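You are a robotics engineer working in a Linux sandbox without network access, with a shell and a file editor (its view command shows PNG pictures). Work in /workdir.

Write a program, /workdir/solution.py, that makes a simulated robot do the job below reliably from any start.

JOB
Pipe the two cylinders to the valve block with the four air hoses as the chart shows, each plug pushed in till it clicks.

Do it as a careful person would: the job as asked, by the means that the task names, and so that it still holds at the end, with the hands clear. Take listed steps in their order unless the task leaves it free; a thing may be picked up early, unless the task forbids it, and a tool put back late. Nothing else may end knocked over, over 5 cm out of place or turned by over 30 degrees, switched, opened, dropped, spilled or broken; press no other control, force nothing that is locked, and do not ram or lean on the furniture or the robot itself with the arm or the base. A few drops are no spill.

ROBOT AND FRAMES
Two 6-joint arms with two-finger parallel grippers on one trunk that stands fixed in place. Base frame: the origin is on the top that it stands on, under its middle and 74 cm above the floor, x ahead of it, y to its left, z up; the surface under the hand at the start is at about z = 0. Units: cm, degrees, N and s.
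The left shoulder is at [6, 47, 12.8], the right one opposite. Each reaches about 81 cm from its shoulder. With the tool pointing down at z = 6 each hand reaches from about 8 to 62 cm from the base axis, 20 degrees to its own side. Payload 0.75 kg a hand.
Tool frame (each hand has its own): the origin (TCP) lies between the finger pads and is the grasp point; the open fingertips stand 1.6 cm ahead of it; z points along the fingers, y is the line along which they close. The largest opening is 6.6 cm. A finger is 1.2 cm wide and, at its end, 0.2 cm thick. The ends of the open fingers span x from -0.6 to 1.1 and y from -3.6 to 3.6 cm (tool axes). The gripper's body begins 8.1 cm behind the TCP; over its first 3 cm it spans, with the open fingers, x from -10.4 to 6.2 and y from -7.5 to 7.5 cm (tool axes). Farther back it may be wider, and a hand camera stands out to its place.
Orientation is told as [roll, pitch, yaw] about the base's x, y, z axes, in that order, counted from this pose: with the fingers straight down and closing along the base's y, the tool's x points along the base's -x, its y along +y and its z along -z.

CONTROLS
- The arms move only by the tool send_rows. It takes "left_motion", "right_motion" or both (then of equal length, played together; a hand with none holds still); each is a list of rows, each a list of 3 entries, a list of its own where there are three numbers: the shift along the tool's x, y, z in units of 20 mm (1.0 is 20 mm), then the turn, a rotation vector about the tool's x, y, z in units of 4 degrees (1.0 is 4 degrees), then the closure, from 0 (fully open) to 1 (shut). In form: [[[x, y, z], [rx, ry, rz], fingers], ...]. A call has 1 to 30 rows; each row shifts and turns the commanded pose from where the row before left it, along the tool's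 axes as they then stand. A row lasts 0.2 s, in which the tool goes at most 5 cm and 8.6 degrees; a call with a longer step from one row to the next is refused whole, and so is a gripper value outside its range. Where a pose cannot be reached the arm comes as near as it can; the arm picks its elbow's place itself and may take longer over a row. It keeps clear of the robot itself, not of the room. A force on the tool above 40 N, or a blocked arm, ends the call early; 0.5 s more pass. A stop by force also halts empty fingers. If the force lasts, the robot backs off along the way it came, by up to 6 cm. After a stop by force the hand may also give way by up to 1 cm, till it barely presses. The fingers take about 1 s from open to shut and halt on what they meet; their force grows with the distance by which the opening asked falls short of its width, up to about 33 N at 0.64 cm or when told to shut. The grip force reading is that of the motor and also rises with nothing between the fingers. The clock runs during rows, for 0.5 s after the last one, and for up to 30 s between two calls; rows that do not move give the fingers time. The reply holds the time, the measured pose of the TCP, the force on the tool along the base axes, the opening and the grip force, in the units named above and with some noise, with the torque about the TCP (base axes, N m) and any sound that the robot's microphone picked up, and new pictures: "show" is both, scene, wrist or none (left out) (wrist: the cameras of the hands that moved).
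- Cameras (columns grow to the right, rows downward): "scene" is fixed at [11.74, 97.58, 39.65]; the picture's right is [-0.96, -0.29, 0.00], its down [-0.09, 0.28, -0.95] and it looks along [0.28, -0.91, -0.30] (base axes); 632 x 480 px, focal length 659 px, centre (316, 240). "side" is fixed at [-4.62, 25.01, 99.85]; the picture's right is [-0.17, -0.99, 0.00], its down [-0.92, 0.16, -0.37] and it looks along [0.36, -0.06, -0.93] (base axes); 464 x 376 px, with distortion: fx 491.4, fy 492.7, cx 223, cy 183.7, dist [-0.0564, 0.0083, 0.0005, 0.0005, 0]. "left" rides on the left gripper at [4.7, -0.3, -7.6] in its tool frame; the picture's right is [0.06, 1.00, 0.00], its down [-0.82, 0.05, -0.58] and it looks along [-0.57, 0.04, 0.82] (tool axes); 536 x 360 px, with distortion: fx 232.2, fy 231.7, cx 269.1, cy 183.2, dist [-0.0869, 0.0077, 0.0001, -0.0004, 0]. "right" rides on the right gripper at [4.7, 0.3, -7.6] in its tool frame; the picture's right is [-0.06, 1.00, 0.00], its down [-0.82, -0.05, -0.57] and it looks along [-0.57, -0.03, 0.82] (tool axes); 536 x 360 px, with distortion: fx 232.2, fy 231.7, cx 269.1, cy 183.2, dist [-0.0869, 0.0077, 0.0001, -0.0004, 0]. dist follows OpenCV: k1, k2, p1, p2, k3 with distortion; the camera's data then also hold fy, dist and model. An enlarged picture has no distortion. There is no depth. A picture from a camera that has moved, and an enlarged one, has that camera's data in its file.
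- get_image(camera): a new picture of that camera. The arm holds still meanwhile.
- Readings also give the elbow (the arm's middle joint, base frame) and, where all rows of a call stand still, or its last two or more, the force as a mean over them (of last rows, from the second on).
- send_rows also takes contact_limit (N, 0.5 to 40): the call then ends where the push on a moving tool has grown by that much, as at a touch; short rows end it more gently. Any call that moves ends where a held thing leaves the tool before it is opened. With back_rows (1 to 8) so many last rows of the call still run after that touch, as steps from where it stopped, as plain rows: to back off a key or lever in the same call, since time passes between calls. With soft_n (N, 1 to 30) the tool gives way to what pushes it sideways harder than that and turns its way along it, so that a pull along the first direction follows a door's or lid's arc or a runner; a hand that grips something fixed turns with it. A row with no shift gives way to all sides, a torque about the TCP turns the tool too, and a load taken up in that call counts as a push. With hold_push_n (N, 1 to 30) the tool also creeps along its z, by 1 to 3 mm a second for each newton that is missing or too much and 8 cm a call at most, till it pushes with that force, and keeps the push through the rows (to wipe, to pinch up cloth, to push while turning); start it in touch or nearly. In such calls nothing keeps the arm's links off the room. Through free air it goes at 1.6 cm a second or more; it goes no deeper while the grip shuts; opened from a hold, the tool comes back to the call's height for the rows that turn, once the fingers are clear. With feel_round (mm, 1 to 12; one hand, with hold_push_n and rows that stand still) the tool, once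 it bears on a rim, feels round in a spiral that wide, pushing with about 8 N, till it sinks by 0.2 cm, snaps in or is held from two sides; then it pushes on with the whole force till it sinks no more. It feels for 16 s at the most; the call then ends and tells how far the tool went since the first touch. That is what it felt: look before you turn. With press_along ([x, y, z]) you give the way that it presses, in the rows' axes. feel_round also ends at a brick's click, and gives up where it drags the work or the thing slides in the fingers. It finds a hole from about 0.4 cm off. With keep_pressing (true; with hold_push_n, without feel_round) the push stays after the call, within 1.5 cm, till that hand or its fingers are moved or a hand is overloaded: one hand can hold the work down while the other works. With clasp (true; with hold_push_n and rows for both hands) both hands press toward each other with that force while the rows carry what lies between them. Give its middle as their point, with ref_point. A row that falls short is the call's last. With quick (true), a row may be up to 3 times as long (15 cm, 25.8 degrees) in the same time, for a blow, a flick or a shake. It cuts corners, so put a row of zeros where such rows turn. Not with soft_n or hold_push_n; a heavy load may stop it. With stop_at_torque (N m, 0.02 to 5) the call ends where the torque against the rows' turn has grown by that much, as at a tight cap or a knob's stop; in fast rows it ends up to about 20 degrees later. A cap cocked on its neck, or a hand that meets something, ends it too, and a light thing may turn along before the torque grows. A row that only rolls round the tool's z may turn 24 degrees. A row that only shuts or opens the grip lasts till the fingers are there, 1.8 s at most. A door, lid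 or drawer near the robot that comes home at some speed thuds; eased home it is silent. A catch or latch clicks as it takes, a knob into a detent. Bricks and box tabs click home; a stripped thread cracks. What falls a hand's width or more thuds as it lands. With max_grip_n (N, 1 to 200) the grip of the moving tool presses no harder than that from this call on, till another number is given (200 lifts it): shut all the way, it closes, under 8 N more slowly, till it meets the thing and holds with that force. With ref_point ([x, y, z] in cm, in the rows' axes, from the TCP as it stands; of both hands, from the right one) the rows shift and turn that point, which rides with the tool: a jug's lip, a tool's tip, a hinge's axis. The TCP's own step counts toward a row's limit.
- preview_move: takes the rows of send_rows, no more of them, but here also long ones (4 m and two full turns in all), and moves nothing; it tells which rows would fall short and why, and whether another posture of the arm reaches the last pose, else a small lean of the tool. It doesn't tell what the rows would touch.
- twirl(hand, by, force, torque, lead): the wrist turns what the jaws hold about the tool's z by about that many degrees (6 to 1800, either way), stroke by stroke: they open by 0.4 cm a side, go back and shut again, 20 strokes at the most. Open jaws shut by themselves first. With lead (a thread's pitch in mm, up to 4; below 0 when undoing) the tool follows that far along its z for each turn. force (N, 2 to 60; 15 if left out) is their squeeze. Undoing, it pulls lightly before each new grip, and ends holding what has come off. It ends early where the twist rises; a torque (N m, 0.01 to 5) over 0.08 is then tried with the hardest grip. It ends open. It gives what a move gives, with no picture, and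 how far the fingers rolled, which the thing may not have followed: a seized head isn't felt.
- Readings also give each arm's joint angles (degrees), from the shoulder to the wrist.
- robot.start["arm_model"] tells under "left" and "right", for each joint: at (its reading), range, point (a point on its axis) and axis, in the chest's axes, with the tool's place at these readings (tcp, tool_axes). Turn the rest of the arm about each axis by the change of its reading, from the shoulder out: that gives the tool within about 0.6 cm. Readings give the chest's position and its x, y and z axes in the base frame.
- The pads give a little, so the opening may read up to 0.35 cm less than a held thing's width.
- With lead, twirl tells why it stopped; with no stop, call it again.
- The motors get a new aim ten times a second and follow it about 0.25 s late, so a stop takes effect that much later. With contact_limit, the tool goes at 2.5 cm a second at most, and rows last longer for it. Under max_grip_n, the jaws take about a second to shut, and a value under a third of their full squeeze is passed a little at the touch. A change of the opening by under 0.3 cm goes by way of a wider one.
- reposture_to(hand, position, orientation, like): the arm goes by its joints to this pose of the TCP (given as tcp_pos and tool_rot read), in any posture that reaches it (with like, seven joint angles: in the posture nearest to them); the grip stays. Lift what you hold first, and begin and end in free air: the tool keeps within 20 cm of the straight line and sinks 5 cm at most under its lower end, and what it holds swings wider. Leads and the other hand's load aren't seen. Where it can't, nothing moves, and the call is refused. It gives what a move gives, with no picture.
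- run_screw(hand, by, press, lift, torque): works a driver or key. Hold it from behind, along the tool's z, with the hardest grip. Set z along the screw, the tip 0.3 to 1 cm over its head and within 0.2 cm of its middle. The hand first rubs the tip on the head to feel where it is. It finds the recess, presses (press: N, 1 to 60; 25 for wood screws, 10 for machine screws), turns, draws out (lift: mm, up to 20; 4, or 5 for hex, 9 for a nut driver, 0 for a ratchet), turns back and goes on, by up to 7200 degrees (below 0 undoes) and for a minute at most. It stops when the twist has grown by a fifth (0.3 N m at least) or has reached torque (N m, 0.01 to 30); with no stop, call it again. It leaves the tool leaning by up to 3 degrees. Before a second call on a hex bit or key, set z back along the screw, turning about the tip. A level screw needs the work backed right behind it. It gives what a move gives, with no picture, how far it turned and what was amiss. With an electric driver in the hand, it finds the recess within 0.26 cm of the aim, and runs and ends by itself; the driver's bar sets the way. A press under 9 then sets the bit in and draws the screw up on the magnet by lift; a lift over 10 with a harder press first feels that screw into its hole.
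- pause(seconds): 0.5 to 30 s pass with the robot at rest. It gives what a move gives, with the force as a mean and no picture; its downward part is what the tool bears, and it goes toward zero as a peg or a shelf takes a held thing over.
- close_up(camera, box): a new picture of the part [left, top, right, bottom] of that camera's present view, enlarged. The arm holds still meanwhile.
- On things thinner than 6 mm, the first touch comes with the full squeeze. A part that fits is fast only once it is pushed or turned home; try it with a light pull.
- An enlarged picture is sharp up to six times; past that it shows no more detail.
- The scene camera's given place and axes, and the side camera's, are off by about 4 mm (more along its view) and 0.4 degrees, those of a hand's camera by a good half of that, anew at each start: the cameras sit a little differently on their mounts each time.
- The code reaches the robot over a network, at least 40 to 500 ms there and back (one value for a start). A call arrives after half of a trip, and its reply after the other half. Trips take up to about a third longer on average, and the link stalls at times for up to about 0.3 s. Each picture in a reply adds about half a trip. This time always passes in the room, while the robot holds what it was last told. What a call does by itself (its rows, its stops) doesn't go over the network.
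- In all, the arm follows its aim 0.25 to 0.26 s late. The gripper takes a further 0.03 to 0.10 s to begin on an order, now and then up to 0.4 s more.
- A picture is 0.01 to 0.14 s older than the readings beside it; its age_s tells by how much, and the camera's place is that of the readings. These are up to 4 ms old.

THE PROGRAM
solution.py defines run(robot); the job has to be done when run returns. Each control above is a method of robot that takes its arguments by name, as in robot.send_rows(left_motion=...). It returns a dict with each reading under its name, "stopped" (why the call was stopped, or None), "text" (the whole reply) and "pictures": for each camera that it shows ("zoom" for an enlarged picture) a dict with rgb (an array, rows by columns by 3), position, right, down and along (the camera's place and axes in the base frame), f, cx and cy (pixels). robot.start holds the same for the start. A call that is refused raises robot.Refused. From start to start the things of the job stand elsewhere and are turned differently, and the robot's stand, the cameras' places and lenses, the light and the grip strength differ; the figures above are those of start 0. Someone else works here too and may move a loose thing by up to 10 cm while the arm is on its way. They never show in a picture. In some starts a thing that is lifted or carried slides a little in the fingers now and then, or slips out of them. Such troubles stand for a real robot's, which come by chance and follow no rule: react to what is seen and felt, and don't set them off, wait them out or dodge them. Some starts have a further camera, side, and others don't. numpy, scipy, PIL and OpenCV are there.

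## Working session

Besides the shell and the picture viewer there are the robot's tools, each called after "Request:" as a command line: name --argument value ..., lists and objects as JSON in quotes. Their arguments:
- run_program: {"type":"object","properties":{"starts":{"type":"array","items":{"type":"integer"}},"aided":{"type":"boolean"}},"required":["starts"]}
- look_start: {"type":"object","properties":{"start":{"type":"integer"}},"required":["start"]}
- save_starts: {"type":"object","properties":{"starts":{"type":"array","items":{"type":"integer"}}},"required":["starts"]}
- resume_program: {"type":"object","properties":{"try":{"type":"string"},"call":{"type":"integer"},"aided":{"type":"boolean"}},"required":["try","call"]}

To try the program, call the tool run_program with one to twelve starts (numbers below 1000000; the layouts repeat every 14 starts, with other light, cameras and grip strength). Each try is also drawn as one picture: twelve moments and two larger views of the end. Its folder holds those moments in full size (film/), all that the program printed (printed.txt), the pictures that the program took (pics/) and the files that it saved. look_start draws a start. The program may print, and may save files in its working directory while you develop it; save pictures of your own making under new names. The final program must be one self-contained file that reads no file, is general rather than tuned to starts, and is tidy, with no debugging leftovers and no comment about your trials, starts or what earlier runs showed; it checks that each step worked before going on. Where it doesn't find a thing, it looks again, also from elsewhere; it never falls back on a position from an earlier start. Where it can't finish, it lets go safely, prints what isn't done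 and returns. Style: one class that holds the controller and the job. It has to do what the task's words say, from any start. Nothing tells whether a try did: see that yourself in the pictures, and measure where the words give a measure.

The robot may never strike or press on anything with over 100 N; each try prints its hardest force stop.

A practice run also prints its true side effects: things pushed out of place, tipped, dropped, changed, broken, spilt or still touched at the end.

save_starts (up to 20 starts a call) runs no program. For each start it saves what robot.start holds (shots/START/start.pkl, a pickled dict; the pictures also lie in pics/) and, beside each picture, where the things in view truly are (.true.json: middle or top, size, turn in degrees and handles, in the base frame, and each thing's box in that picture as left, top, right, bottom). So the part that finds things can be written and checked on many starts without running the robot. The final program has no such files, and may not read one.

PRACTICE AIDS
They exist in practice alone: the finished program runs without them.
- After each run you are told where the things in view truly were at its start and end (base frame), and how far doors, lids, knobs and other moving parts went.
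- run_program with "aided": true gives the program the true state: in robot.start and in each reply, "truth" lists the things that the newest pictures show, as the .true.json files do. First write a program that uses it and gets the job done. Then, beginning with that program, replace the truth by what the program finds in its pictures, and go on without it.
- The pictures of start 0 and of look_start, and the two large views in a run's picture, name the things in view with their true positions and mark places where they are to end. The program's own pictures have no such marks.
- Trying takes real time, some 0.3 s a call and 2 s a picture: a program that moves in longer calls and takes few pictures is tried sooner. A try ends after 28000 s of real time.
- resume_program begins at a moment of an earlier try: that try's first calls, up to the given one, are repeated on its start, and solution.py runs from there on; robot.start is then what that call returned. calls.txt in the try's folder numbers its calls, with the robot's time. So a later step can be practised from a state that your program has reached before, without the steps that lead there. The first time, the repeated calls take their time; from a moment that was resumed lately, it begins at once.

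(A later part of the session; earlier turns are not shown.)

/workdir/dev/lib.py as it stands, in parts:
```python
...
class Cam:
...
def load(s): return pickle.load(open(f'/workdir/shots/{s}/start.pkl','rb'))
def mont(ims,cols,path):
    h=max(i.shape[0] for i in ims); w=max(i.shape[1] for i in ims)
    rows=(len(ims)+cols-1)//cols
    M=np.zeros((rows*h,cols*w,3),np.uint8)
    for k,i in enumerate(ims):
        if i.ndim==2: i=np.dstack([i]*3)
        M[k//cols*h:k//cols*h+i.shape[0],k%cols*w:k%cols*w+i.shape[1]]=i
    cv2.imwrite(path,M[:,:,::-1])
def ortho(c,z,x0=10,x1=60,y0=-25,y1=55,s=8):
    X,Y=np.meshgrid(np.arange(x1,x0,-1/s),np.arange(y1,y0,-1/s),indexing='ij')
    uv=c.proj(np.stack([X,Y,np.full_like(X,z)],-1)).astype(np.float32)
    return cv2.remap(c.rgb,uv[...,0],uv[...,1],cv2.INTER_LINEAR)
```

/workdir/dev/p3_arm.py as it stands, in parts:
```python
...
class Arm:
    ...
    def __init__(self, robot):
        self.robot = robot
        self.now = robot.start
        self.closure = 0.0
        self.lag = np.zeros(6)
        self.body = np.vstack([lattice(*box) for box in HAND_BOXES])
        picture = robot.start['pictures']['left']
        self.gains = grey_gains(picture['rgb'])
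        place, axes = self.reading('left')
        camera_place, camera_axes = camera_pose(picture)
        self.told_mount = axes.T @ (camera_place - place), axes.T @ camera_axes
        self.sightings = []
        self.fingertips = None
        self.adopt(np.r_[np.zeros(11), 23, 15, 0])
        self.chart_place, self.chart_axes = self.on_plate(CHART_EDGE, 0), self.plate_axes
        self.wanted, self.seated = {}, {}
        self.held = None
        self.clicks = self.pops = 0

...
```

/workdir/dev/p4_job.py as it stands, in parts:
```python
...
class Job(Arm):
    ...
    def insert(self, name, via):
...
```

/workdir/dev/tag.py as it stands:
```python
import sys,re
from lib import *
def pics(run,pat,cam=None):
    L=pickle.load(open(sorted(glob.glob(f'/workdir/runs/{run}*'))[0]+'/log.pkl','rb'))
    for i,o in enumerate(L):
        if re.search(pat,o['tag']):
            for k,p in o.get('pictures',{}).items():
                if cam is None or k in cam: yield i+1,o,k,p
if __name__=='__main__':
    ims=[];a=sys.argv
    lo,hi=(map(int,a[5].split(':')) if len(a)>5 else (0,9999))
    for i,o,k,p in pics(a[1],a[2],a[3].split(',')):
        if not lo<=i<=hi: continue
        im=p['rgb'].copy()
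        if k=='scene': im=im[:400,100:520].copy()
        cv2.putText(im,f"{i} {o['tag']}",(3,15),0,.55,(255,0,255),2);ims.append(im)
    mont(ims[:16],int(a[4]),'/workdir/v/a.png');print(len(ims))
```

```bash
cd /workdir; grep -n "" runs/015*/printed.txt | sed -n 26,290p | cut -c1-200 | grep -v "> plug 0.[56]" | cut -d: -f2-
```

```text
18 read_chart<run 27.3 [ 2.12  3.22 25.01] F [0.1, 0.4, 1.9] w 6.58  
19 PIC read_chart<run ('yellow', array([12.7, 21.4,  0.6]), 90)  
    > chart [-0.35 -0.35  1.6 ] 0.84
20 fetch<connect 31.5 [13.04 18.74 29.01] F [-5.6, 1.3, -3.8] w 6.58  
21 PIC fetch<connect ('yellow', array([12.7, 21.4,  0.6]), 90)  
    > plug 1.09 [16.43 25.24  0.65] 88 0.0
    > plug 0.72 [ 16.76 -17.     0.65] 104 None
22 close_in<fetch 36.4 [16.31 24.49  8.9 ] F [0.3, -0.2, 2.2] w 6.58  
23 PIC close_in<fetch ('black', array([16.5, 25.3,  0.7]), 90)  
    > near 0.96 [44.85 40.29  0.65] [0.03 1.   0.  ]
24 PIC measure_lying<close_in ('black', array([16.5, 25.3,  0.7]), 90)  
    > lying [44.6  40.37  0.42] [-0.01  1.   -0.01] 0.56
    > grasp 0.0 0 60
25 take<fetch 39.5 [16.57 24.33  3.7 ] F [1.4, -1.0, 1.5] w 2.04  
26 PIC measure_lying<take ('black', array([16.5, 25.3,  0.7]), 90)  
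    > lying [44.62 40.36  0.45] [-0.01  1.   -0.  ] 0.56
27 creep<take 40.9 [16.59 24.5   3.11] F [-3.4, 0.6, 1.1] w 2.04  
28 take<fetch 41.8 [16.48 24.52  2.2 ] F [-4.1, 0.6, 1.6] w 2.04  
29 take<fetch 42.7 [16.61 24.47  1.53] F [-4.7, 1.3, 1.2] w 2.04  
30 take<fetch 43.6 [16.63 24.46  1.53] F [-3.9, 1.8, 1.2] w 2.04  
    > down [ 0.07 -0.01 -0.15]
31 take<fetch 44.7 [16.66 24.47  1.52] F [-3.5, 2.5, 0.7] w 1.16  
32 take<fetch 46.0 [16.62 24.52  8.  ] F [1.2, 0.2, -4.2] w 1.16  
33 PIC check_hold<take ('black', array([16.5, 25.4,  7.1]), 90)  
    > held [ 0.09 -0.04  0.13] 59.1 -0.2 0.51
    > entry LIFT DOWN (0.3563500903504585, -30)
34 insert<connect 54.3 [15.8  20.43 34.76] F [0.6, 0.8, 1.8] w 1.16  
35 insert<connect 59.4 [  3.13 -14.72  16.32] F [2.1, -6.2, -1.5] w 1.15  
36 PIC check_hold<insert ('black', array([  4. , -15.3,  15.3]), 3)  
    > held [ 0.2  -0.04  0.22] 61.5 -0.2 0.45
    > entry LIFT DOWN (0.1, -30)
37 insert<connect 61.6 [  4.51 -16.    10.22] F [-0.4, -0.8, 1.1] w 1.15  
38 PIC sight_port<insert ('black', array([  5.4, -16.6,   9.1]), 0)  
    > held [ 0.19 -0.05  0.25] 61.3 -0.2 0.45
    > port [ 0.06 -0.03 -0.01] 1.0 tip [-0.13 -0.14  2.43] tilt [  0.32  -0.68 -57.  ]
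39 creep<insert 63.1 [  4.64 -15.92   8.58] F [-2.9, 5.0, 1.5] w 1.15  
40 PIC sight_port<insert ('black', array([  5.6, -16.5,   7.6]), 1)  
    > held [ 0.19 -0.05  0.25] 60.8 -0.2 0.44
    > port [ 0.09 -0.03  0.03] 1.0 tip [-0.05  0.    0.73] tilt [  0.21   0.33 -57.  ]
41 creep<insert 64.6 [  4.81 -16.01   8.09] F [-2.6, 4.6, 0.9] w 1.15  
42 creep<insert 65.5 [  4.79 -15.95   7.97] F [0.5, -1.8, -2.4] w 1.15  
43 creep<insert 66.4 [  4.77 -15.99   7.98] F [0.7, -5.2, -2.2] w 1.15  
44 creep<insert 67.3 [  4.78 -16.03   8.07] F [1.2, -3.9, -3.2] w 1.15  
45 creep<insert 68.2 [  4.75 -16.03   8.26] F [1.5, -5.7, -3.1] w 1.15  
    > aim [ 0.05 -0.09  0.4 ]
46 enter<insert 69.3 [  4.64 -15.96   7.82] F [1.6, 1.0, 1.9] w 1.15  
    > sunk [-0.06  0.02 -0.05]
47 enter<insert 70.3 [  4.62 -15.98   7.62] F [-0.5, 2.1, 4.5] w 1.15  
    > sunk [-0.08 -0.   -0.24]
48 enter<insert 80.7 [  4.44 -15.87   6.92] F [1.1, 1.6, 1.0] w 1.16 stopped in row 5 (left hand): it sank and bears again, or is held from two sides; the comm ['the left tool went since the first 
    > FELT [-0.2   0.09 -0.92]
49 press<insert 81.6 [  4.65 -16.04   6.88] F [-4.7, 10.5, 7.3] w 1.19  
50 press<insert 82.5 [  4.64 -16.01   6.87] F [4.2, -9.1, 1.8] w 1.18  
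51 press<insert 83.4 [  4.65 -16.03   6.75] F [-3.3, 7.8, 10.5] w 1.18  ['heard: snap']
    > RESULT LIFT DOWN True [ 0.04 -0.07 -1.08] [-0.21  1.28 -0.49  1.09 -0.15 -0.57]
52 relax<insert 84.3 [  4.67 -16.03   6.72] F [0.2, 0.6, 0.3] w 1.18  
53 PIC insert<connect ('black', array([  5.6, -16.6,   5.9]), 4)  
54 insert<connect 85.7 [  4.66 -16.03   6.72] F [-0.2, 0.3, 0.4] w 2.38  
55 insert<connect 87.0 [  1.42 -14.52   8.21] F [2.0, -4.5, -3.0] w 2.38  
56 PIC insert<connect ('black', array([  5.6, -16.6,   5.9]), 3)  
57 insert<connect 88.6 [  1.47 -14.36  17.26] F [0.1, -1.1, -2.7] w 2.38  
58 fetch<connect 92.2 [13.12 19.37 28.44] F [-4.0, 1.2, -3.2] w 6.59  
59 PIC fetch<connect ('yellow', array([12.7, 21.4,  0.6]), 90)  
    > plug 1.15 [12.57 21.38  0.65] 88 0.0
60 close_in<fetch 96.8 [12.39 20.66  8.91] F [1.2, -0.4, 2.4] w 6.59  
61 PIC close_in<fetch ('yellow', array([12.7, 21.4,  0.6]), 90)  
    > near 1.2 [40.69 36.48  0.65] [-0.1   0.99  0.  ]
62 PIC measure_lying<close_in ('yellow', array([12.7, 21.4,  0.6]), 90)  
    > lying [40.84 36.44  0.47] [0. 1. 0.] 1.0
    > grasp 0.0 0 60
63 take<fetch 99.6 [12.73 20.38  3.76] F [1.1, -0.8, 2.0] w 1.98  
64 PIC measure_lying<take ('yellow', array([12.7, 21.4,  0.6]), 90)  
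    > lying [40.84 36.43  0.51] [0. 1. 0.] 1.0
65 creep<take 101.0 [12.83 20.45  2.92] F [-4.3, 2.7, 1.0] w 1.98  
66 take<fetch 102.0 [12.76 20.66  2.19] F [-3.7, 2.2, 0.4] w 1.98  
67 take<fetch 102.8 [12.88 20.59  1.44] F [-4.0, 2.4, 0.7] w 1.98  
68 take<fetch 103.7 [12.86 20.57  1.41] F [-0.1, 0.6, 2.7] w 1.99  
    > down [ 0.1   0.04 -0.26]
69 take<fetch 104.9 [12.85 20.56  1.4 ] F [-0.4, 0.3, 2.6] w 1.19  
70 take<fetch 106.2 [12.72 20.56  7.95] F [0.6, -0.6, -2.8] w 1.19  
71 PIC check_hold<take ('yellow', array([12.6, 21.4,  7.2]), 90)  
    > held [ 0.12 -0.04 -0.04] 59.2 -0.2 0.67
    > entry LIFT UP (0.4012594371941733, -25)
72 insert<connect 114.3 [15.45 23.18 35.94] F [0.9, 0.8, 1.6] w 1.19  
73 insert<connect 119.6 [ -3.44 -14.94  16.09] F [0.5, -5.9, -1.8] w 1.19  
74 PIC check_hold<insert ('yellow', array([ -2.7, -15.4,  15.2]), 3)  
    > held [ 0.13 -0.04 -0.07] 59.3 0.2 0.69
    > entry LIFT UP (0.3673394745974688, -25)
75 insert<connect 122.1 [ -1.76 -16.15   9.69] F [-0.1, 1.1, 1.6] w 1.19  
76 PIC sight_port<insert ('yellow', array([ -1. , -16.6,   8.9]), 1)  
    > held [ 0.13 -0.04 -0.06] 59.5 0.1 0.76
    > port [ 0.08 -0.08  0.09] 0.99 tip [-0.26 -0.01  1.96] tilt [ -0.32  -0.13 -57.  ]
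77 creep<insert 123.6 [ -1.46 -16.29   8.5 ] F [-1.1, 4.9, 1.3] w 1.19  
78 PIC sight_port<insert ('yellow', array([ -0.7, -16.7,   7.6]), 1)  
    > held [ 0.13 -0.04 -0.06] 59.4 0.1 0.75
    > port [ 0.08 -0.02  0.07] 1.0 tip [ 0.06 -0.17  0.79] tilt [ -0.15   0.64 -57.  ]
79 creep<insert 125.1 [ -1.39 -16.29   8.13] F [-0.6, -0.4, 1.0] w 1.19  
80 creep<insert 126.0 [ -1.41 -16.26   8.01] F [-0.1, -1.0, 1.7] w 1.19  
81 creep<insert 127.0 [ -1.45 -16.18   7.96] F [0.7, -2.7, -1.4] w 1.19  
82 creep<insert 127.9 [ -1.5  -16.16   7.9 ] F [1.0, -3.6, -1.4] w 1.19  
83 creep<insert 128.8 [ -1.5  -16.18   7.95] F [-0.4, 1.5, -1.7] w 1.19  
    > aim [-0.   -0.    0.23]
84 enter<insert 129.7 [ -1.56 -16.21   7.66] F [-2.2, 5.7, 3.9] w 1.19  
    > sunk [-0.06 -0.02 -0.06]
85 enter<insert 140.5 [ -1.54 -16.23   6.88] F [0.4, 1.7, -0.6] w 1.19 stopped in row 5 (left hand): it sank and bears again, or is held from two sides; the comm ['the left tool went since the fir
    > FELT [-0.01 -0.04 -0.84]
    > RESULT LIFT UP True [-0.01 -0.04 -0.84] [0. 0. 0. 0. 0. 0.]
86 relax<insert 141.4 [ -1.54 -16.23   6.88] F [0.3, 0.0, 0.2] w 1.19  
87 PIC insert<connect ('yellow', array([ -0.8, -16.6,   6. ]), 3)  
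88 insert<connect 142.7 [ -1.54 -16.23   6.89] F [0.2, -0.9, -0.1] w 2.38  
89 insert<connect 144.1 [ -4.68 -14.81   8.6 ] F [-0.1, -4.3, -2.2] w 2.38  
90 PIC insert<connect ('yellow', array([ -0.8, -16.6,   6. ]), 3)  
91 insert<connect 145.7 [ -4.74 -14.82  17.46] F [1.2, -0.7, -2.6] w 2.38  
92 fetch<connect 149.2 [12.99 19.55 28.28] F [-5.0, 1.1, -3.3] w 6.6  
93 PIC fetch<connect ('blue', array([20.4, 21. ,  0.7]), 90)  
    > plug 1.03 [21.43  9.06  0.65] 88 0.8
94 close_in<fetch 153.9 [21.28  7.92  8.91] F [-6.5, 5.4, -0.6] w 6.6  
95 PIC close_in<fetch ('black', array([21.6,  9. ,  0.7]), 90)  
    > near 0.99 [49.65 24.25  0.65] [0.17 0.98 0.  ]
96 PIC measure_lying<close_in ('black', array([21.6,  9. ,  0.7]), 90)  
    > lying [49.29 24.06  0.39] [-0.18  0.98  0.  ] 0.34
    > grasp 0.8 0 60
97 take<fetch 156.9 [21.16  8.15  3.7 ] F [-6.6, 6.0, -0.1] w 1.98  
98 PIC measure_lying<take ('black', array([21.6,  9. ,  0.7]), 90)  
    > lying [49.24 24.01  0.5 ] [-0.21  0.98  0.04] 0.2
99 creep<take 158.3 [21.16  8.12  2.96] F [-5.8, 5.6, 0.0] w 1.98  
100 take<fetch 159.3 [21.12  8.14  2.38] F [-2.7, 1.8, 1.1] w 1.98  
101 take<fetch 160.2 [21.22  8.06  1.58] F [-5.9, 5.5, 0.1] w 1.99  
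102 take<fetch 161.1 [21.19  8.05  1.49] F [-3.8, 2.9, 2.3] w 1.91  
    > down [ 0.05 -0.06 -0.17]
103 take<fetch 162.2 [21.16  8.05  1.46] F [2.5, -1.8, 2.5] w 1.21  
104 take<fetch 163.5 [21.05  8.02  7.38] F [1.6, 0.3, -2.7] w 1.2  
105 PIC check_hold<take ('black', array([21. ,  8.9,  6.6]), 89)  
    > held [ 0.13 -0.03  0.04] 55.3 -0.1 0.46
    > entry 4 (0.24105674111161002, -25)
106 insert<connect 169.9 [-2.51 -3.65 17.24] F [0.3, -4.4, -1.5] w 1.19  
107 PIC check_hold<insert ('black', array([-1.8, -4.1, 16.2]), 2)  
    > held [ 0.16 -0.04  0.  ] 56.5 0.5 0.36
    > entry 4 (0.1876699114859357, -25)
108 insert<connect 172.2 [-1.04 -5.19  9.57] F [0.1, -1.1, 2.3] w 1.19  
109 PIC sight_port<insert ('black', array([-0.3, -5.6,  8.6]), 1)  
    > held [ 0.15 -0.04  0.02] 57.1 0.4 0.42
    > port [ 0.06 -0.05  0.04] 0.69 tip [-0.3  -0.19  1.79] tilt [ -0.52  -0.14 -57.  ]
110 creep<insert 173.6 [-0.69 -5.06  8.46] F [-0.2, 4.1, 1.2] w 1.18  
111 PIC sight_port<insert ('black', array([ 0.1, -5.5,  7.5]), 2)  
    > held [ 0.14 -0.04  0.02] 56.2 0.4 0.43
    > port [ 0.08 -0.06  0.02] 0.73 tip [0.03 0.01 0.68] tilt [ -0.15   0.94 -56.99]
112 creep<insert 175.0 [-0.6  -5.17  8.15] F [-2.1, 3.1, 0.7] w 1.18  
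113 creep<insert 176.0 [-0.6  -5.2   8.12] F [0.0, -1.0, 2.5] w 1.18  
114 creep<insert 176.8 [-0.69 -5.16  8.09] F [1.4, -4.2, -1.9] w 1.18  
    > aim [ 0.02 -0.06  0.31]
115 enter<insert 177.9 [-0.76 -5.11  7.67] F [1.3, -1.8, 3.5] w 1.18  
    > sunk [-0.05  0.02 -0.12]
116 enter<insert 186.4 [-0.79 -5.1   6.9 ] F [-0.6, 1.5, 1.1] w 1.18 stopped in row 5 (left hand): it sank and bears again, or is held from two sides; the comm ['the left tool went since the first
    > FELT [-0.03  0.02 -0.88]
    > RESULT 4 True [-0.03  0.02 -0.88] [0. 0. 0. 0. 0. 0.]
117 relax<insert 187.3 [-0.79 -5.1   6.9 ] F [-1.5, 1.4, 0.7] w 1.18  
118 PIC insert<connect ('black', array([ 0. , -5.5,  5.9]), 2)  
119 insert<connect 188.7 [-0.78 -5.03  6.84] F [0.7, 0.5, -0.5] w 2.36  
120 insert<connect 190.0 [-3.91 -3.77  8.95] F [1.3, -3.3, -3.3] w 2.36  
121 PIC insert<connect ('black', array([ 0. , -5.5,  5.9]), 2)  
122 insert<connect 191.6 [-3.86 -3.75 17.97] F [-0.1, -0.2, -2.4] w 2.36  
123 fetch<connect 195.1 [13.28 19.21 28.36] F [-4.1, 0.3, -3.1] w 6.6  
124 PIC fetch<connect ('red', array([23.7, 21. ,  0.7]), 90)  
125 fetch<connect 197.1 [14.18 30.95 26.96] F [4.9, -0.7, 2.2] w 6.6  
126 PIC fetch<connect ('red', array([23.7, 21. ,  0.7]), 90)  
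127 fetch<connect 200.3 [13.48  3.69 26.43] F [-5.6, 4.7, -3.2] w 6.6  
128 PIC fetch<connect ('blue', array([2.2, 0. , 4.6]), 95)  
    > plug 0.77 [ 21.98 -20.37   0.65] -16 2.2
129 close_in<fetch 207.7 [ 20.62 -16.71  10.81] F [-6.4, 7.1, -1.7] w 6.6  
130 close_in<fetch 209.4 [ 21.76 -19.74   8.7 ] F [-3.3, 3.8, -0.4] w 6.6  
131 PIC close_in<fetch ('blue', array([ 21.6, -20. ,   1.1]), 66)  
    > near 1.15 [49.74 -4.79  0.65] [ 0.91 -0.41  0.  ]
132 PIC measure_lying<close_in ('blue', array([ 21.6, -20. ,   1.1]), 66)  
    > lying [49.74 -4.79  0.91] [ 0.8  -0.41 -0.44] 0.88
    > grasp 1.2 -12 60
133 take<fetch 212.1 [ 20.76 -19.23   2.9 ] F [7.9, -10.7, -2.1] w 2.48  
134 PIC measure_lying<take ('blue', array([ 21.6, -20. ,   1.1]), 66)  
    > lying [49.77 -4.79  1.09] [ 0.79 -0.41 -0.46] 0.87
135 creep<take 213.4 [ 20.99 -19.65   3.78] F [-0.2, 0.2, -2.1] w 2.48  
136 creep<take 214.3 [ 21.04 -19.68   3.77] F [5.8, -8.2, -1.0] w 2.48  
137 take<fetch 215.3 [ 20.91 -19.58   3.58] F [-4.5, 5.1, -0.2] w 2.48  
138 take<fetch 216.2 [ 20.79 -19.58   2.19] F [-6.6, 8.7, 1.3] w 2.48  
139 take<fetch 217.1 [ 20.96 -19.52   2.03] F [-4.9, 6.9, 0.9] w 2.48  
    > down [ 0.04 -0.01 -0.11]
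140 take<fetch 218.2 [ 21.01 -19.55   2.01] F [-6.5, 8.3, 0.5] w 1.21  
141 take<fetch 219.5 [ 21.03 -19.36   7.88] F [1.9, -0.4, -3.0] w 1.21  
142 PIC check_hold<take ('blue', array([ 21.4, -19.8,   6.9]), 69)  
    > held [-0.19 -0.03  0.19] 46.8 -0.8 0.6
    > entry 1 (0.7389701632660558, -20)
143 insert<connect 227.6 [15.97 10.37 15.51] F [5.1, -3.1, 0.2] w 1.21  
144 insert<connect 234.3 [11.28 30.96 24.76] F [1.2, -0.3, -3.3] w 1.21  
145 insert<connect 240.9 [ 8.68 28.89 36.86] F [4.7, -1.1, 3.4] w 1.21  
146 insert<connect 244.8 [-3.    6.93 17.3 ] F [-0.2, 0.2, 2.2] w 1.21  
147 PIC check_hold<insert ('blue', array([-2.2,  6.6, 15.2]), 142)  
    > held [ 0.84 -0.07  0.58] 16.1 -1.0 0.57
    > entry 1 (0.0, -25)
148 insert<connect 247.3 [ 0.21  4.73 10.9 ] F [-2.6, 2.4, 2.6] w 1.21  
149 PIC sight_port<insert ('blue', array([-0.2,  4.8,  8.7]), 173)  
    > held [ 0.96 -0.08  1.07] 1.3 -0.7 0.61
    > port [ 0.06 -0.01 -0.09] 0.8 tip [ 0.43 -0.84  1.74] tilt [ 15.93  -7.66 -54.19]
    > entry 1 (0.0, -25)
150 insert<connect 249.5 [ 1.23  5.08 10.16] F [-3.4, 1.5, 1.6] w 1.21  
151 creep<insert 250.4 [1.37 4.98 9.7 ] F [-3.8, 4.8, 4.4] w 1.21  
152 creep<insert 251.3 [1.4  4.9  9.75] F [-1.9, 5.1, 4.3] w 1.21  
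153 PIC sight_port<insert ('blue', array([0.4, 5.3, 7.8]), 168)  
    > held [ 0.61 -0.1   0.89] 6.1 -2.3 0.49
    > port [ 0.05 -0.03 -0.01] 0.69 tip [ 0.67 -0.24  0.83] tilt [  2.48  -2.24 -56.9 ]
154 creep<insert 252.8 [0.97 4.95 9.4 ] F [1.4, 1.5, 6.6] w 1.21  
155 creep<insert 253.7 [0.9  5.04 9.2 ] F [1.3, 3.2, 6.5] w 1.21  
156 creep<insert 254.6 [0.84 5.07 9.26] F [3.2, -2.2, 5.0] w 1.21  
    > aim [ 0.08 -0.01  0.35]
157 enter<insert 255.6 [0.87 5.02 8.73] F [3.3, 2.7, 11.9] w 1.21  
    > sunk [ 0.09 -0.02 -0.18]
158 enter<insert 272.5 [0.85 5.06 8.65] F [5.1, -2.7, 10.2] w 1.21  ['the left tool went since the first touch: [-0.02, 0.03, -0.09]']
    > FELT [ 0.05  0.07 -0.25]
    > RESULT 1 False [ 0.05  0.07 -0.25] [0. 0. 0. 0. 0. 0.]
159 relax<insert 273.4 [0.84 5.07 8.65] F [4.9, -2.4, 10.0] w 1.21  
160 PIC sight_port<insert ('blue', array([-0.2,  5.6,  6.8]), 163)  
    > held [ 0.85 -0.12  0.88] 13.2 -3.6 0.4
    > port [ 0.03 -0.01 -0.01] 0.24 tip [-0.8   0.42 -0.12] tilt [-15.31   6.3  -54.54]
161 insert<connect 274.8 [0.47 5.41 9.15] F [3.1, -3.9, -1.5] w 1.21  
162 insert<connect 275.7 [ 0.16  5.71 10.12] F [3.6, -2.9, -0.2] w 1.21  
163 insert<connect 276.6 [ 0.13  5.7  10.19] F [3.9, -3.7, -1.1] w 1.21  
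164 PIC sight_port<insert ('blue', array([-0.9,  6.2,  8.3]), 165)  
    > held [ 1.34 -0.2  -0.24] 9.0 -4.7 0.39
    > port [ 0.05 -0.03 -0.01] 0.0 tip [-1.77  0.9   2.46] tilt [-10.36   1.48 -56.03]
    > entry 1 (0.0, -25)
165 insert<connect 278.5 [0.75 5.12 9.19] F [2.0, -2.6, 2.2] w 1.21  
166 creep<insert 279.4 [1.61 4.72 8.74] F [-1.9, 3.7, 3.3] w 1.22  
167 PIC sight_port<insert ('blue', array([0.8, 5.2, 6.8]), 154)  
    > held [ 1.14 -0.07  0.64] 31.4 -1.9 0.55
    > port [0.04 0.   0.05] 0.57 tip [-0.09  0.34  0.04] tilt [-20.12  12.44 -51.86]
168 creep<insert 280.8 [1.85 4.29 8.94] F [-3.8, 4.2, 0.9] w 1.21  
169 creep<insert 281.8 [1.74 4.2  8.95] F [3.4, -3.6, 1.0] w 1.21  
170 creep<insert 282.6 [1.7  4.29 9.01] F [2.8, -4.3, 0.4] w 1.21  
171 creep<insert 283.5 [1.73 4.33 9.03] F [2.9, -3.7, 0.0] w 1.21  
    > aim [ 0.06 -0.07  0.31]
172 enter<insert 284.4 [1.77 4.38 8.76] F [0.5, -1.6, 6.7] w 1.21  
    > sunk [ 0.09 -0.02  0.05]
173 enter<insert 293.4 [2.39 4.33 8.06] F [1.4, -1.4, 3.5] w 1.21 stopped in row 5 (left hand): it sank and bears again, or is held from two sides; the comm ['the left tool went since the first to
    > FELT [ 0.72 -0.09 -0.65]
    > RESULT 1 False [ 0.72 -0.09 -0.65] [0. 0. 0. 0. 0. 0.]
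174 relax<insert 294.3 [2.41 4.32 8.08] F [2.2, -2.0, 2.4] w 1.21  
175 PIC sight_port<insert ('blue', array([1.3, 4.9, 6.4]), 138)  
    > held [ 1.39 -0.09  0.67] 31.4 -1.6 0.61
    > port [ 0.04  0.   -0.  ] 0.72 tip [ 0.51 -0.01 -0.65] tilt [-19.74  12.07 -52.09]
176 insert<connect 295.7 [2.35 4.36 9.09] F [3.1, -4.2, -1.8] w 1.22  
177 insert<connect 296.6 [ 2.21  4.55 10.31] F [3.0, -4.6, -0.2] w 1.22  
178 insert<connect 297.5 [ 2.19  4.57 10.3 ] F [3.2, -3.9, -0.8] w 1.21  
179 PIC sight_port<insert ('blue', array([1.2, 5.1, 8.5]), 141)  
    > held [ 1.43 -0.1   0.65] 27.9 -2.8 0.6
    > port [ 0.05  0.01 -0.02] 0.81 tip [ 0.49 -0.05  1.44] tilt [-15.28   7.26 -54.43]
    > entry 1 (0.0, -25)
180 insert<connect 299.6 [ 0.57  5.26 10.59] F [2.4, -4.6, -0.5] w 1.21  
181 creep<insert 300.6 [0.51 5.05 9.93] F [-1.9, 3.7, -0.8] w 1.21  
182 PIC sight_port<insert ('blue', array([0. , 5.3, 7.9]), 157)  
    > held [ 1.41 -0.1   0.64] 30.1 -2.4 0.63
    > port [ 0.08 -0.04 -0.05] 0.69 tip [-0.1   0.03  0.78] tilt [ -2.41   2.28 -56.9 ]
183 creep<insert 302.1 [0.59 4.97 9.45] F [-1.6, 2.8, 0.1] w 1.21  
184 creep<insert 303.0 [0.7  4.78 9.52] F [-1.7, 3.4, -0.7] w 1.21  
185 creep<insert 303.9 [0.66 4.89 9.58] F [2.1, -4.0, -1.0] w 1.21  
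    > aim [ 0.04 -0.09  0.43]
```

```bash
cd /workdir/dev; grep -o "went since.*" ../runs/015*/printed.txt; python tag.py 015 "^fetch|^close_in|check_hold" left,zoom 4 55:150
```

```text
went since the first touch: [-0.21, 0.14, -0.56]']
went since the first touch: [0.02, 0.01, -0.74]', 'heard: snap']
went since the first touch: [-0.04, 0.05, -0.57]', 'heard: snap']
went since the first touch: [-0.02, 0.03, -0.09]']
went since the first touch: [0.62, -0.08, -0.68]']
went since the first touch: [-0.76, -0.04, -1.05]']
14
```

View /workdir/v/a.png

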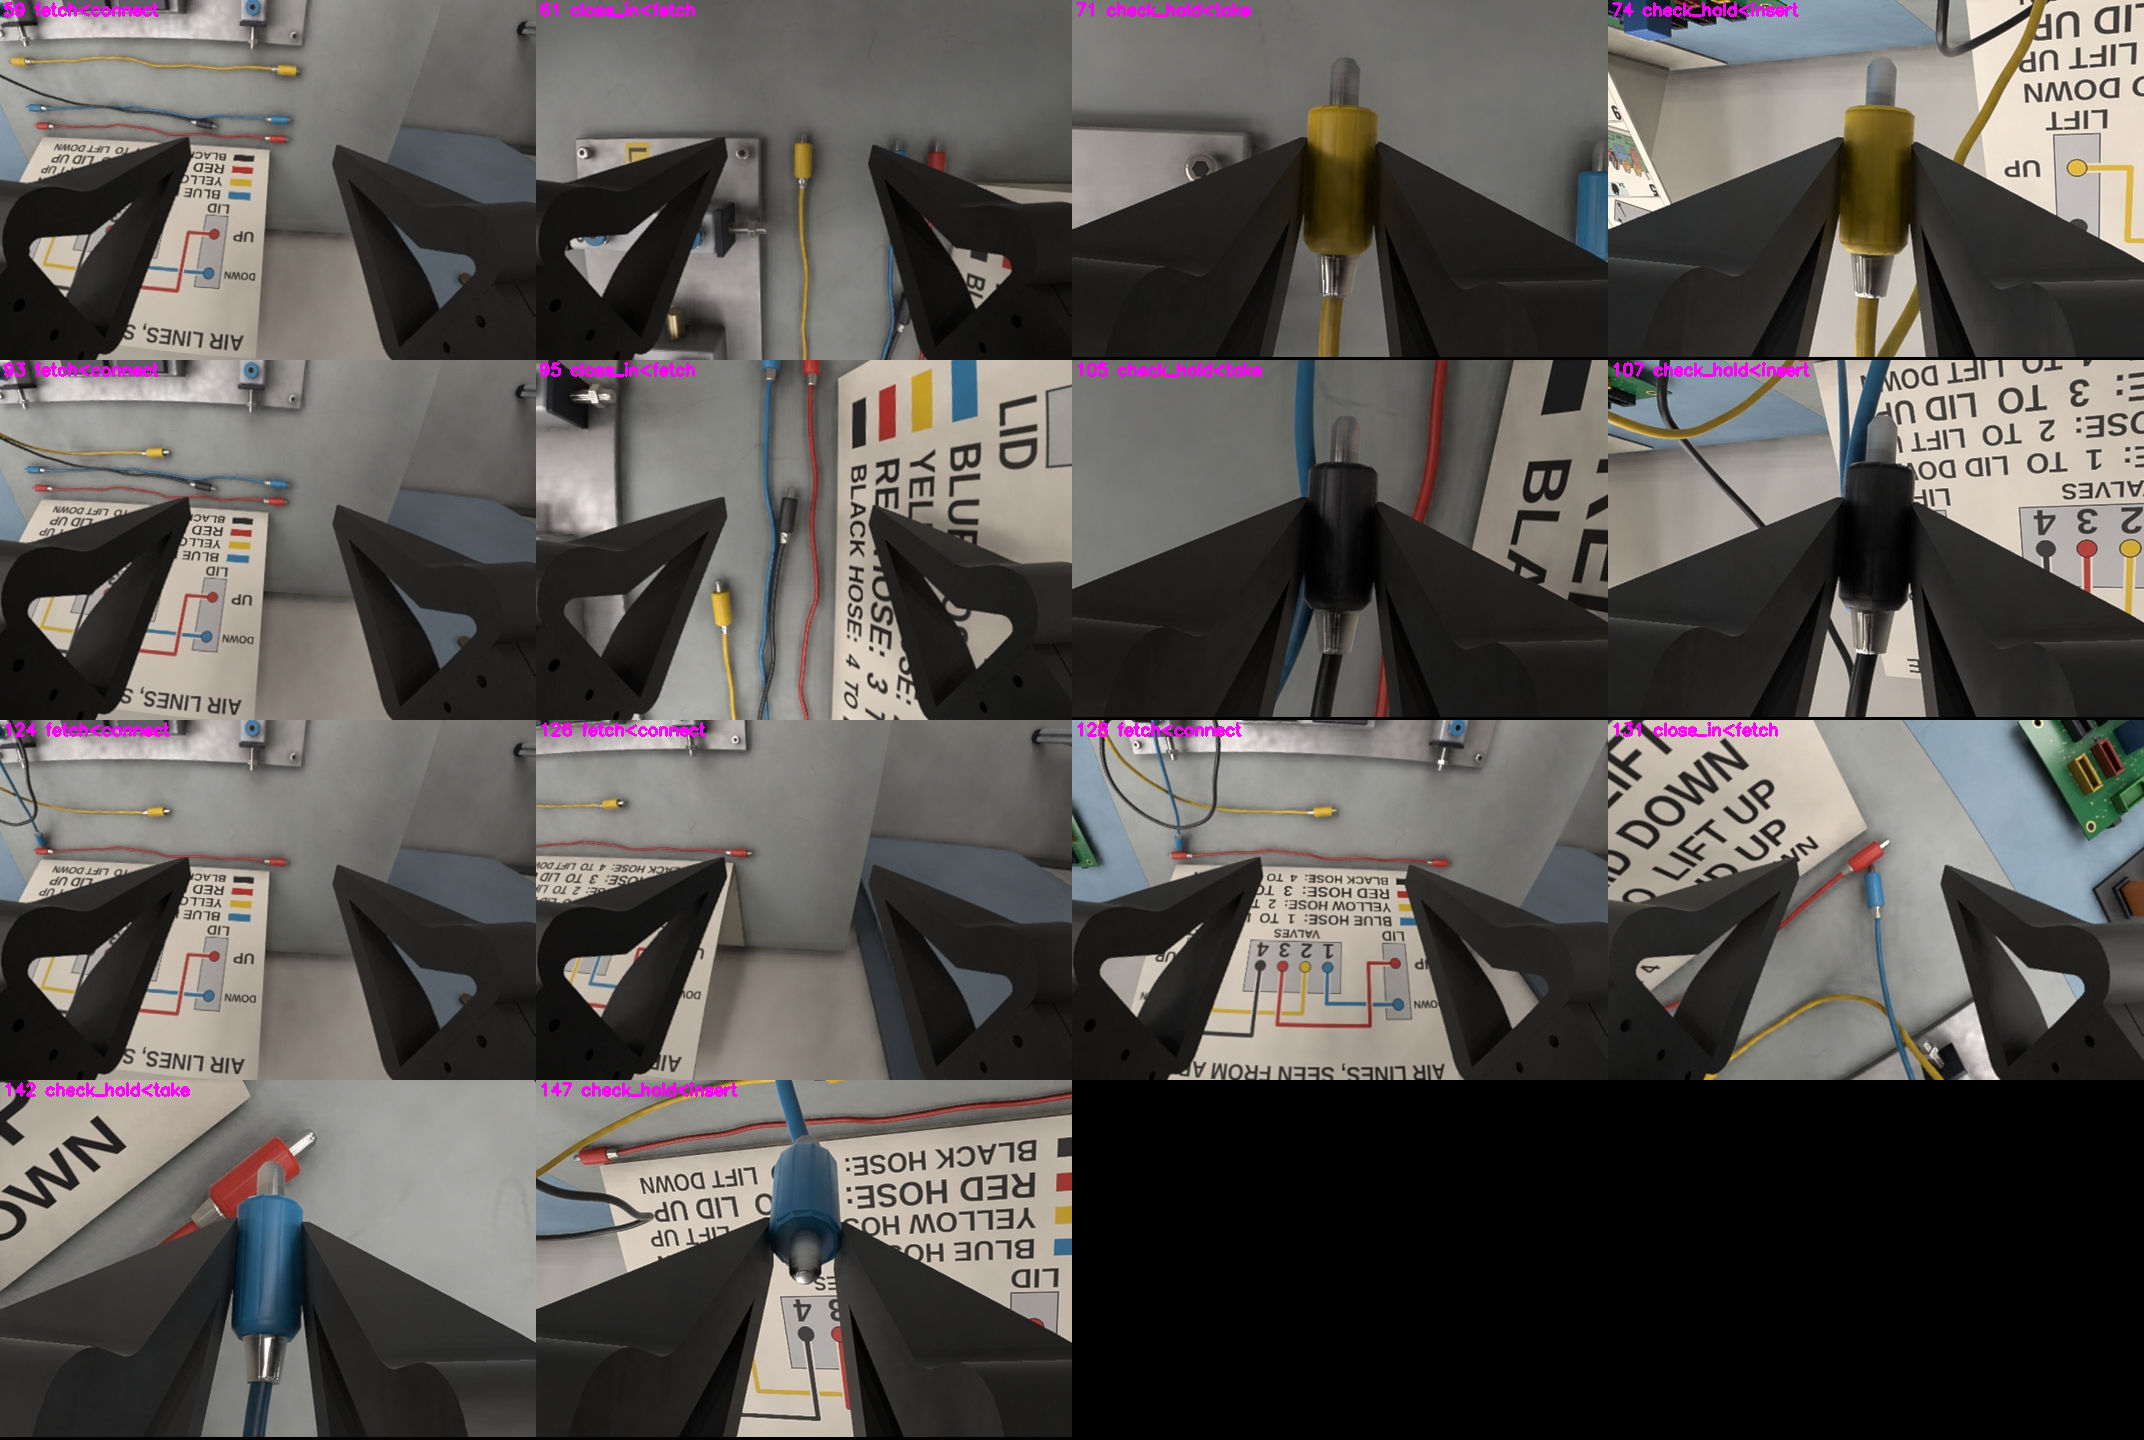

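```bash
cd /workdir/dev; cat > /tmp/a.py <<'E'
import sys;sys.path.insert(0,'/workdir/dev')
from lib import *
ROW={1:18.3,6:18.3,12:18.3,2:28.3,7:28.3,9:28.3,10:28.3}
ims=[]
for n in range(14):
    r=ROW.get(n,23.3);P=load(n)['pictures'];c=Cam(P['scene'])
    o=ortho(c,.3,r-2,r+36,-16,54,9).copy()
    for nm in('left','right'):
        pass
    cv2.putText(o,str(n),(3,25),0,.9,(255,0,255),2);ims.append(o)
mont(ims,3,'/workdir/v/a.png')
print([ 'side' in load(n)['pictures'] for n in range(14)])
E
python /tmp/a.py; ls ../pics | head -30
```

```text
[True, True, True, True, True, True, True, True, True, True, True, True, True, True]
```

View /workdir/v/a.png

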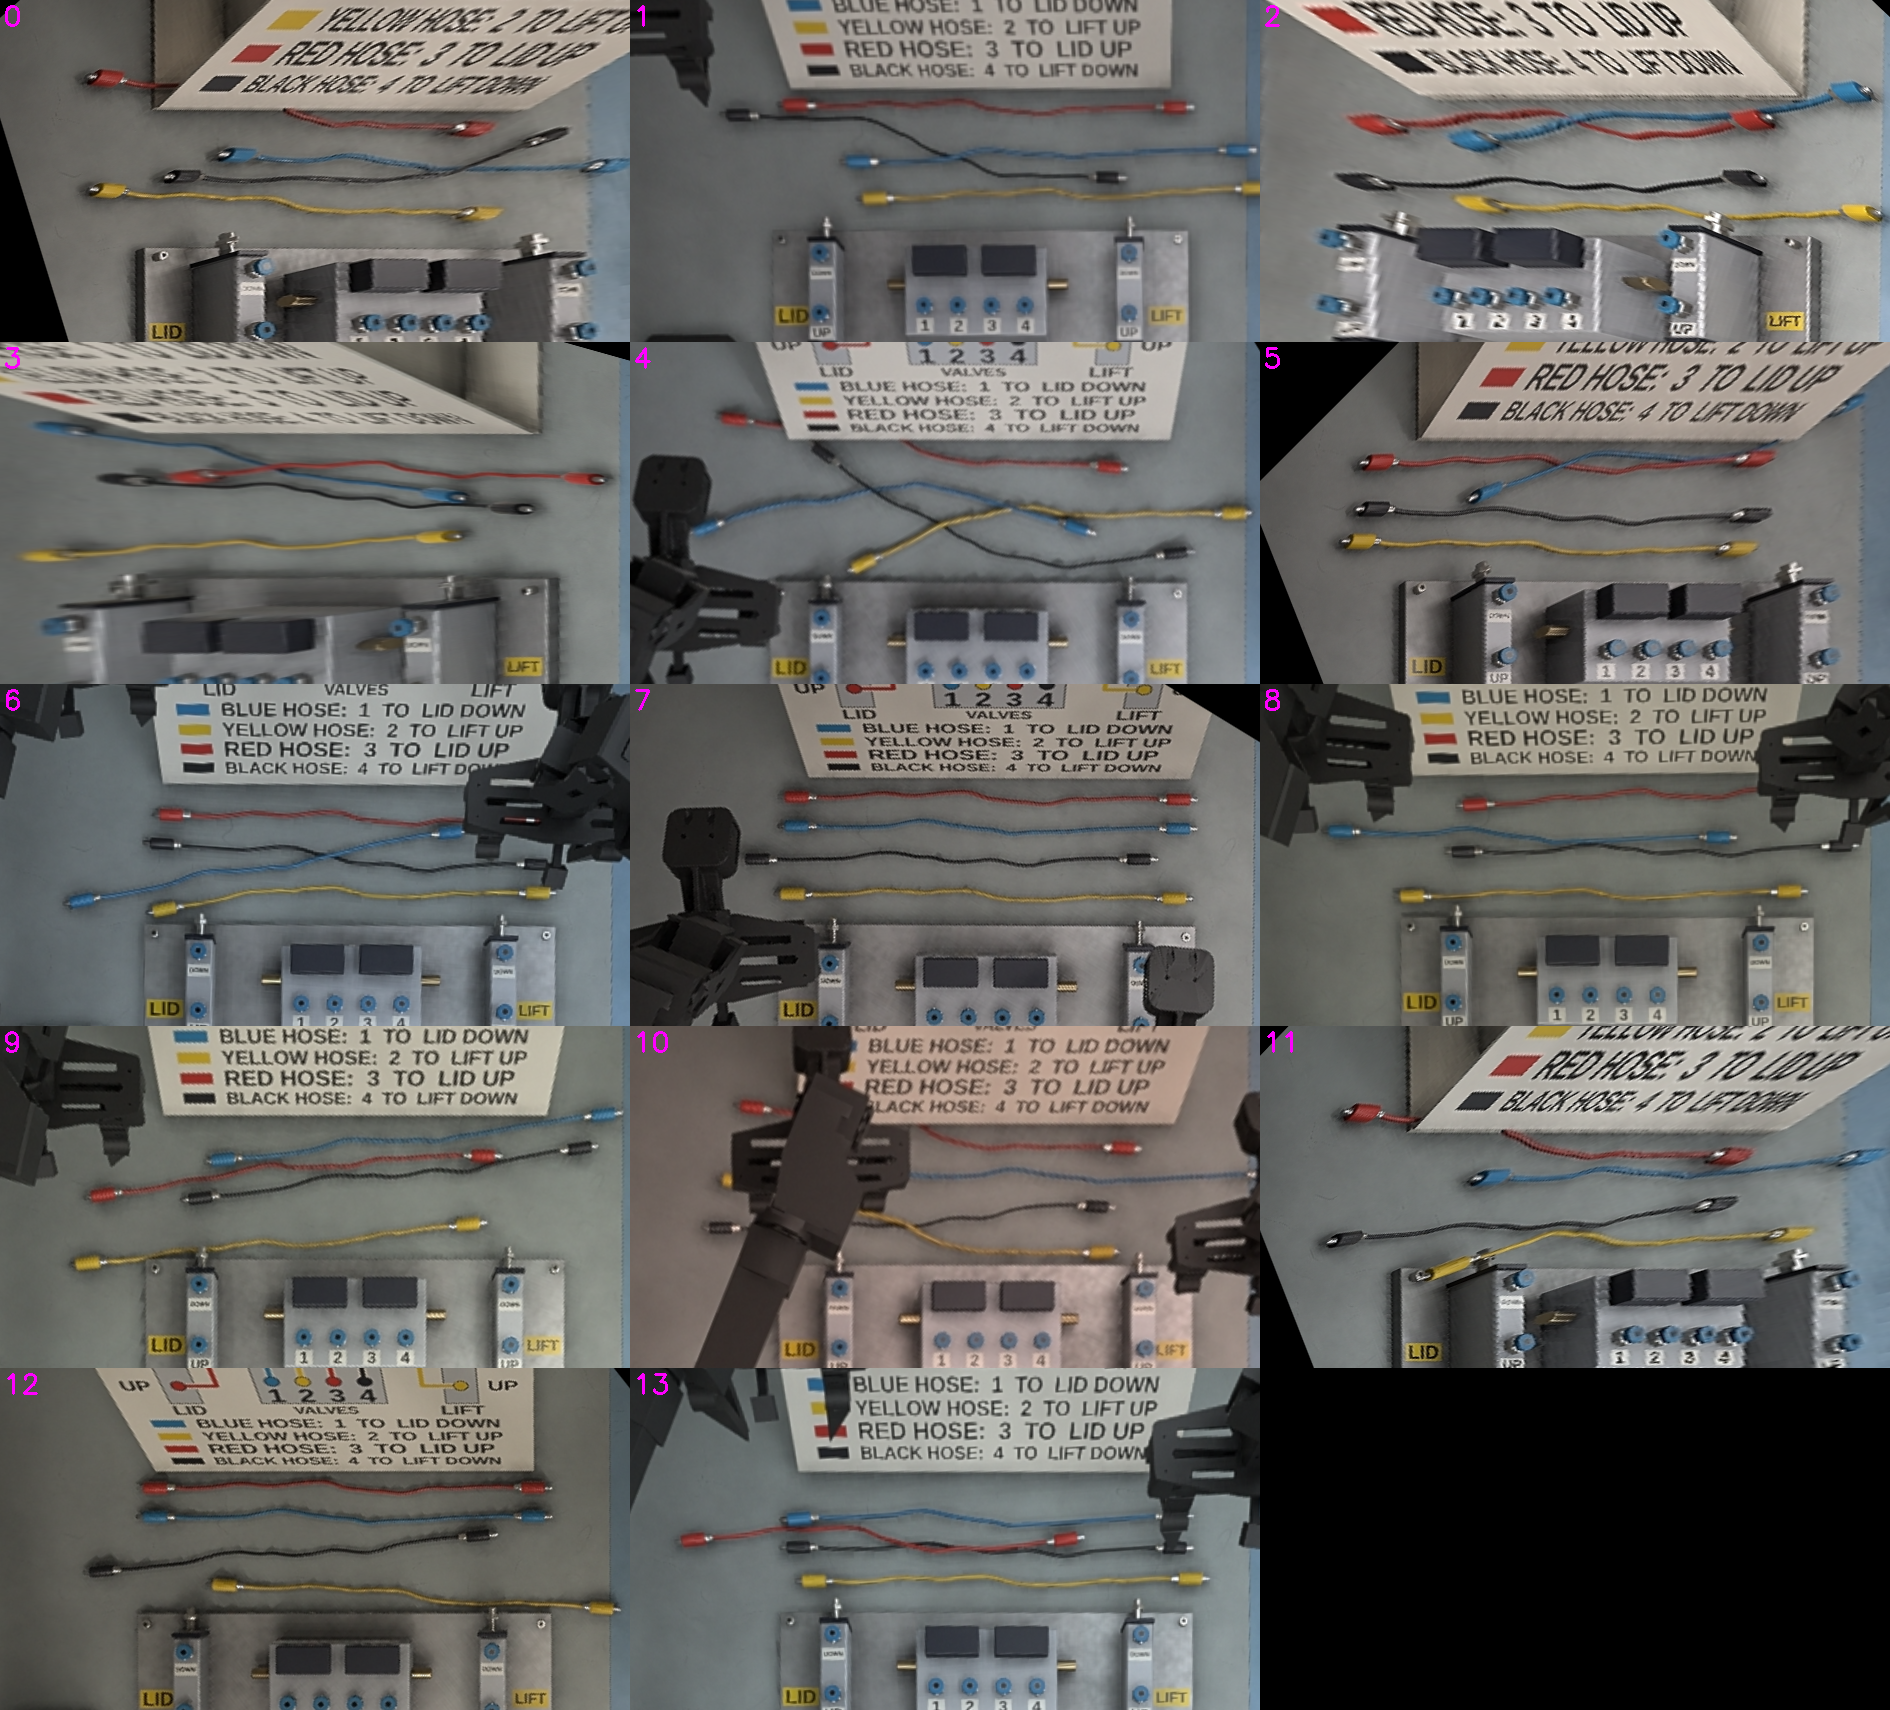

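```bash
cd /workdir/dev; for r in 012_start4 013_start0 013_start10; do echo == $r; grep -v "^ *$" ../runs/$r/printed.txt | cut -c1-190 | tail -32; done
```

```text
== 012_start4
    leg 11.5 [  -2.  -15.  121.   43.   90. -104.]
4 go 11.9 [29.49, 34.03, 21.07] [-9.8, -45.3, -90.9] F [3.5, -0.2, 1.5] w 6.6  
    leg 12.1 [ 22.  18.  74.  36. 106. -97.]
6 go 14.4 [37.6, 22.05, 22.93] [-12.6, -37.7, -119.7] F [-4.7, 1.4, -3.1] w 6.6  
    leg 8.8 [ 19. -33. 125.  35.  76. -77.]
8 go 17.4 [24.59, 28.73, 24.55] [3.6, -36.4, -93.0] F [3.4, 0.2, 2.5] w 6.6  
    leg 7.8 [ 31. -32. 124.  22.  71. -19.]
10 go 20.3 [23.42, 28.19, 22.43] [-16.4, -21.8, -43.2] F [2.0, -0.2, 2.0] w 6.6  
    leg 10.4 [ 41.  10.  66.  14. 113.   6.]
12 go 22.9 [30.84, 19.54, 29.39] [-13.3, 9.4, -40.1] F [-3.5, 2.1, -2.3] w 6.6  
    leg 13.7 [ 48.  -5. 102.  10.  79.  12.]
14 go 25.1 [27.02, 18.87, 19.62] [-10.0, -1.0, -34.4] F [4.3, -3.7, 1.2] w 6.6  
    leg 8.9 [ 63. -33. 129.  -4.  54.  25.]
16 go 27.6 [19.45, 22.13, 21.36] [-10.5, -29.7, -37.0] F [3.1, -2.6, 2.6] w 6.6  
    leg 10.1 [ 64.  28.  50.  -4. 117.  37.]
18 go 30.8 [25.98, 8.37, 23.34] [12.4, 8.8, -25.1] F [-3.0, 6.2, -2.9] w 6.6  
    leg 14.9 [60. -4. 94. -5. 91. 58.]
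20 go 33.2 [23.89, 18.31, 22.72] [4.3, -2.9, -2.8] F [1.9, -4.4, 2.0] w 6.6  
    leg 8.9 [105. -32. 136. -45.  67.  70.]
22 go 36.9 [12.62, 21.46, 20.09] [15.3, -42.1, -56.2] F [-0.5, -2.4, 1.4] w 6.6  
    leg 7.5 [ 61. -29. 126.  -7.  62.  77.]
24 go 40.6 [20.93, 24.45, 19.41] [-19.0, -11.1, 16.3] F [-1.5, 2.9, -1.2] w 6.6  
    leg 10.8 [ 70.  28.  50.  -8. 111.  89.]
26 go 43.4 [24.2, 5.02, 23.63] [9.1, -6.8, 20.2] F [-2.6, 7.2, -4.0] w 6.6  
    leg 6.1 [ 88. -12. 113. -30.  80. 108.]
28 go 45.9 [16.62, 17.61, 19.85] [-6.6, -28.7, 16.0] F [0.2, -3.6, 0.8] w 6.6  
    leg 6.9 [121. -14. 125. -43.  92. 131.]
30 go 48.2 [7.29, 22.45, 19.38] [-12.3, -47.8, 8.6] F [-1.7, -3.4, -0.2] w 6.6  
    leg 7.9 [ 21.  -8.  87.  -0. 101.  21.]
32 cal 52.1 [35.32, 36.22, 28.65] [-0.4, 0.7, 0.2] F [-4.0, 1.5, -3.3] w 6.6  
    leg 8.2 [ 34. -25. 147. -63.  44.  97.]
35 surveyz 56.2 [35.65, 41.76, 13.98] [0.0, -49.8, 19.7] F [1.7, -1.4, 1.0] w 6.6  
== 013_start0
    leg 8.1 [ 83.  -5. 115. -67.  44.  88.]
== 013_start10
    leg 8.2 [ 83.  -5. 115. -67.  44.  88.]
```

```bash
cd /workdir/dev; python tag.py 013_start0 "." left,zoom,scene 4
```

```text
Traceback (most recent call last):
  File "/workdir/dev/tag.py", line 17, in <module>
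    mont(ims[:16],int(a[4]),'/workdir/v/a.png');print(len(ims))
    ~~~~^^^^^^^^^^^^^^^^^^^^^^^^^^^^^^^^^^^^^^^
  File "/workdir/dev/lib.py", line 35, in mont
    h=max(i.shape[0] for i in ims); w=max(i.shape[1] for i in ims)
ValueError: max() iterable argument is empty
```

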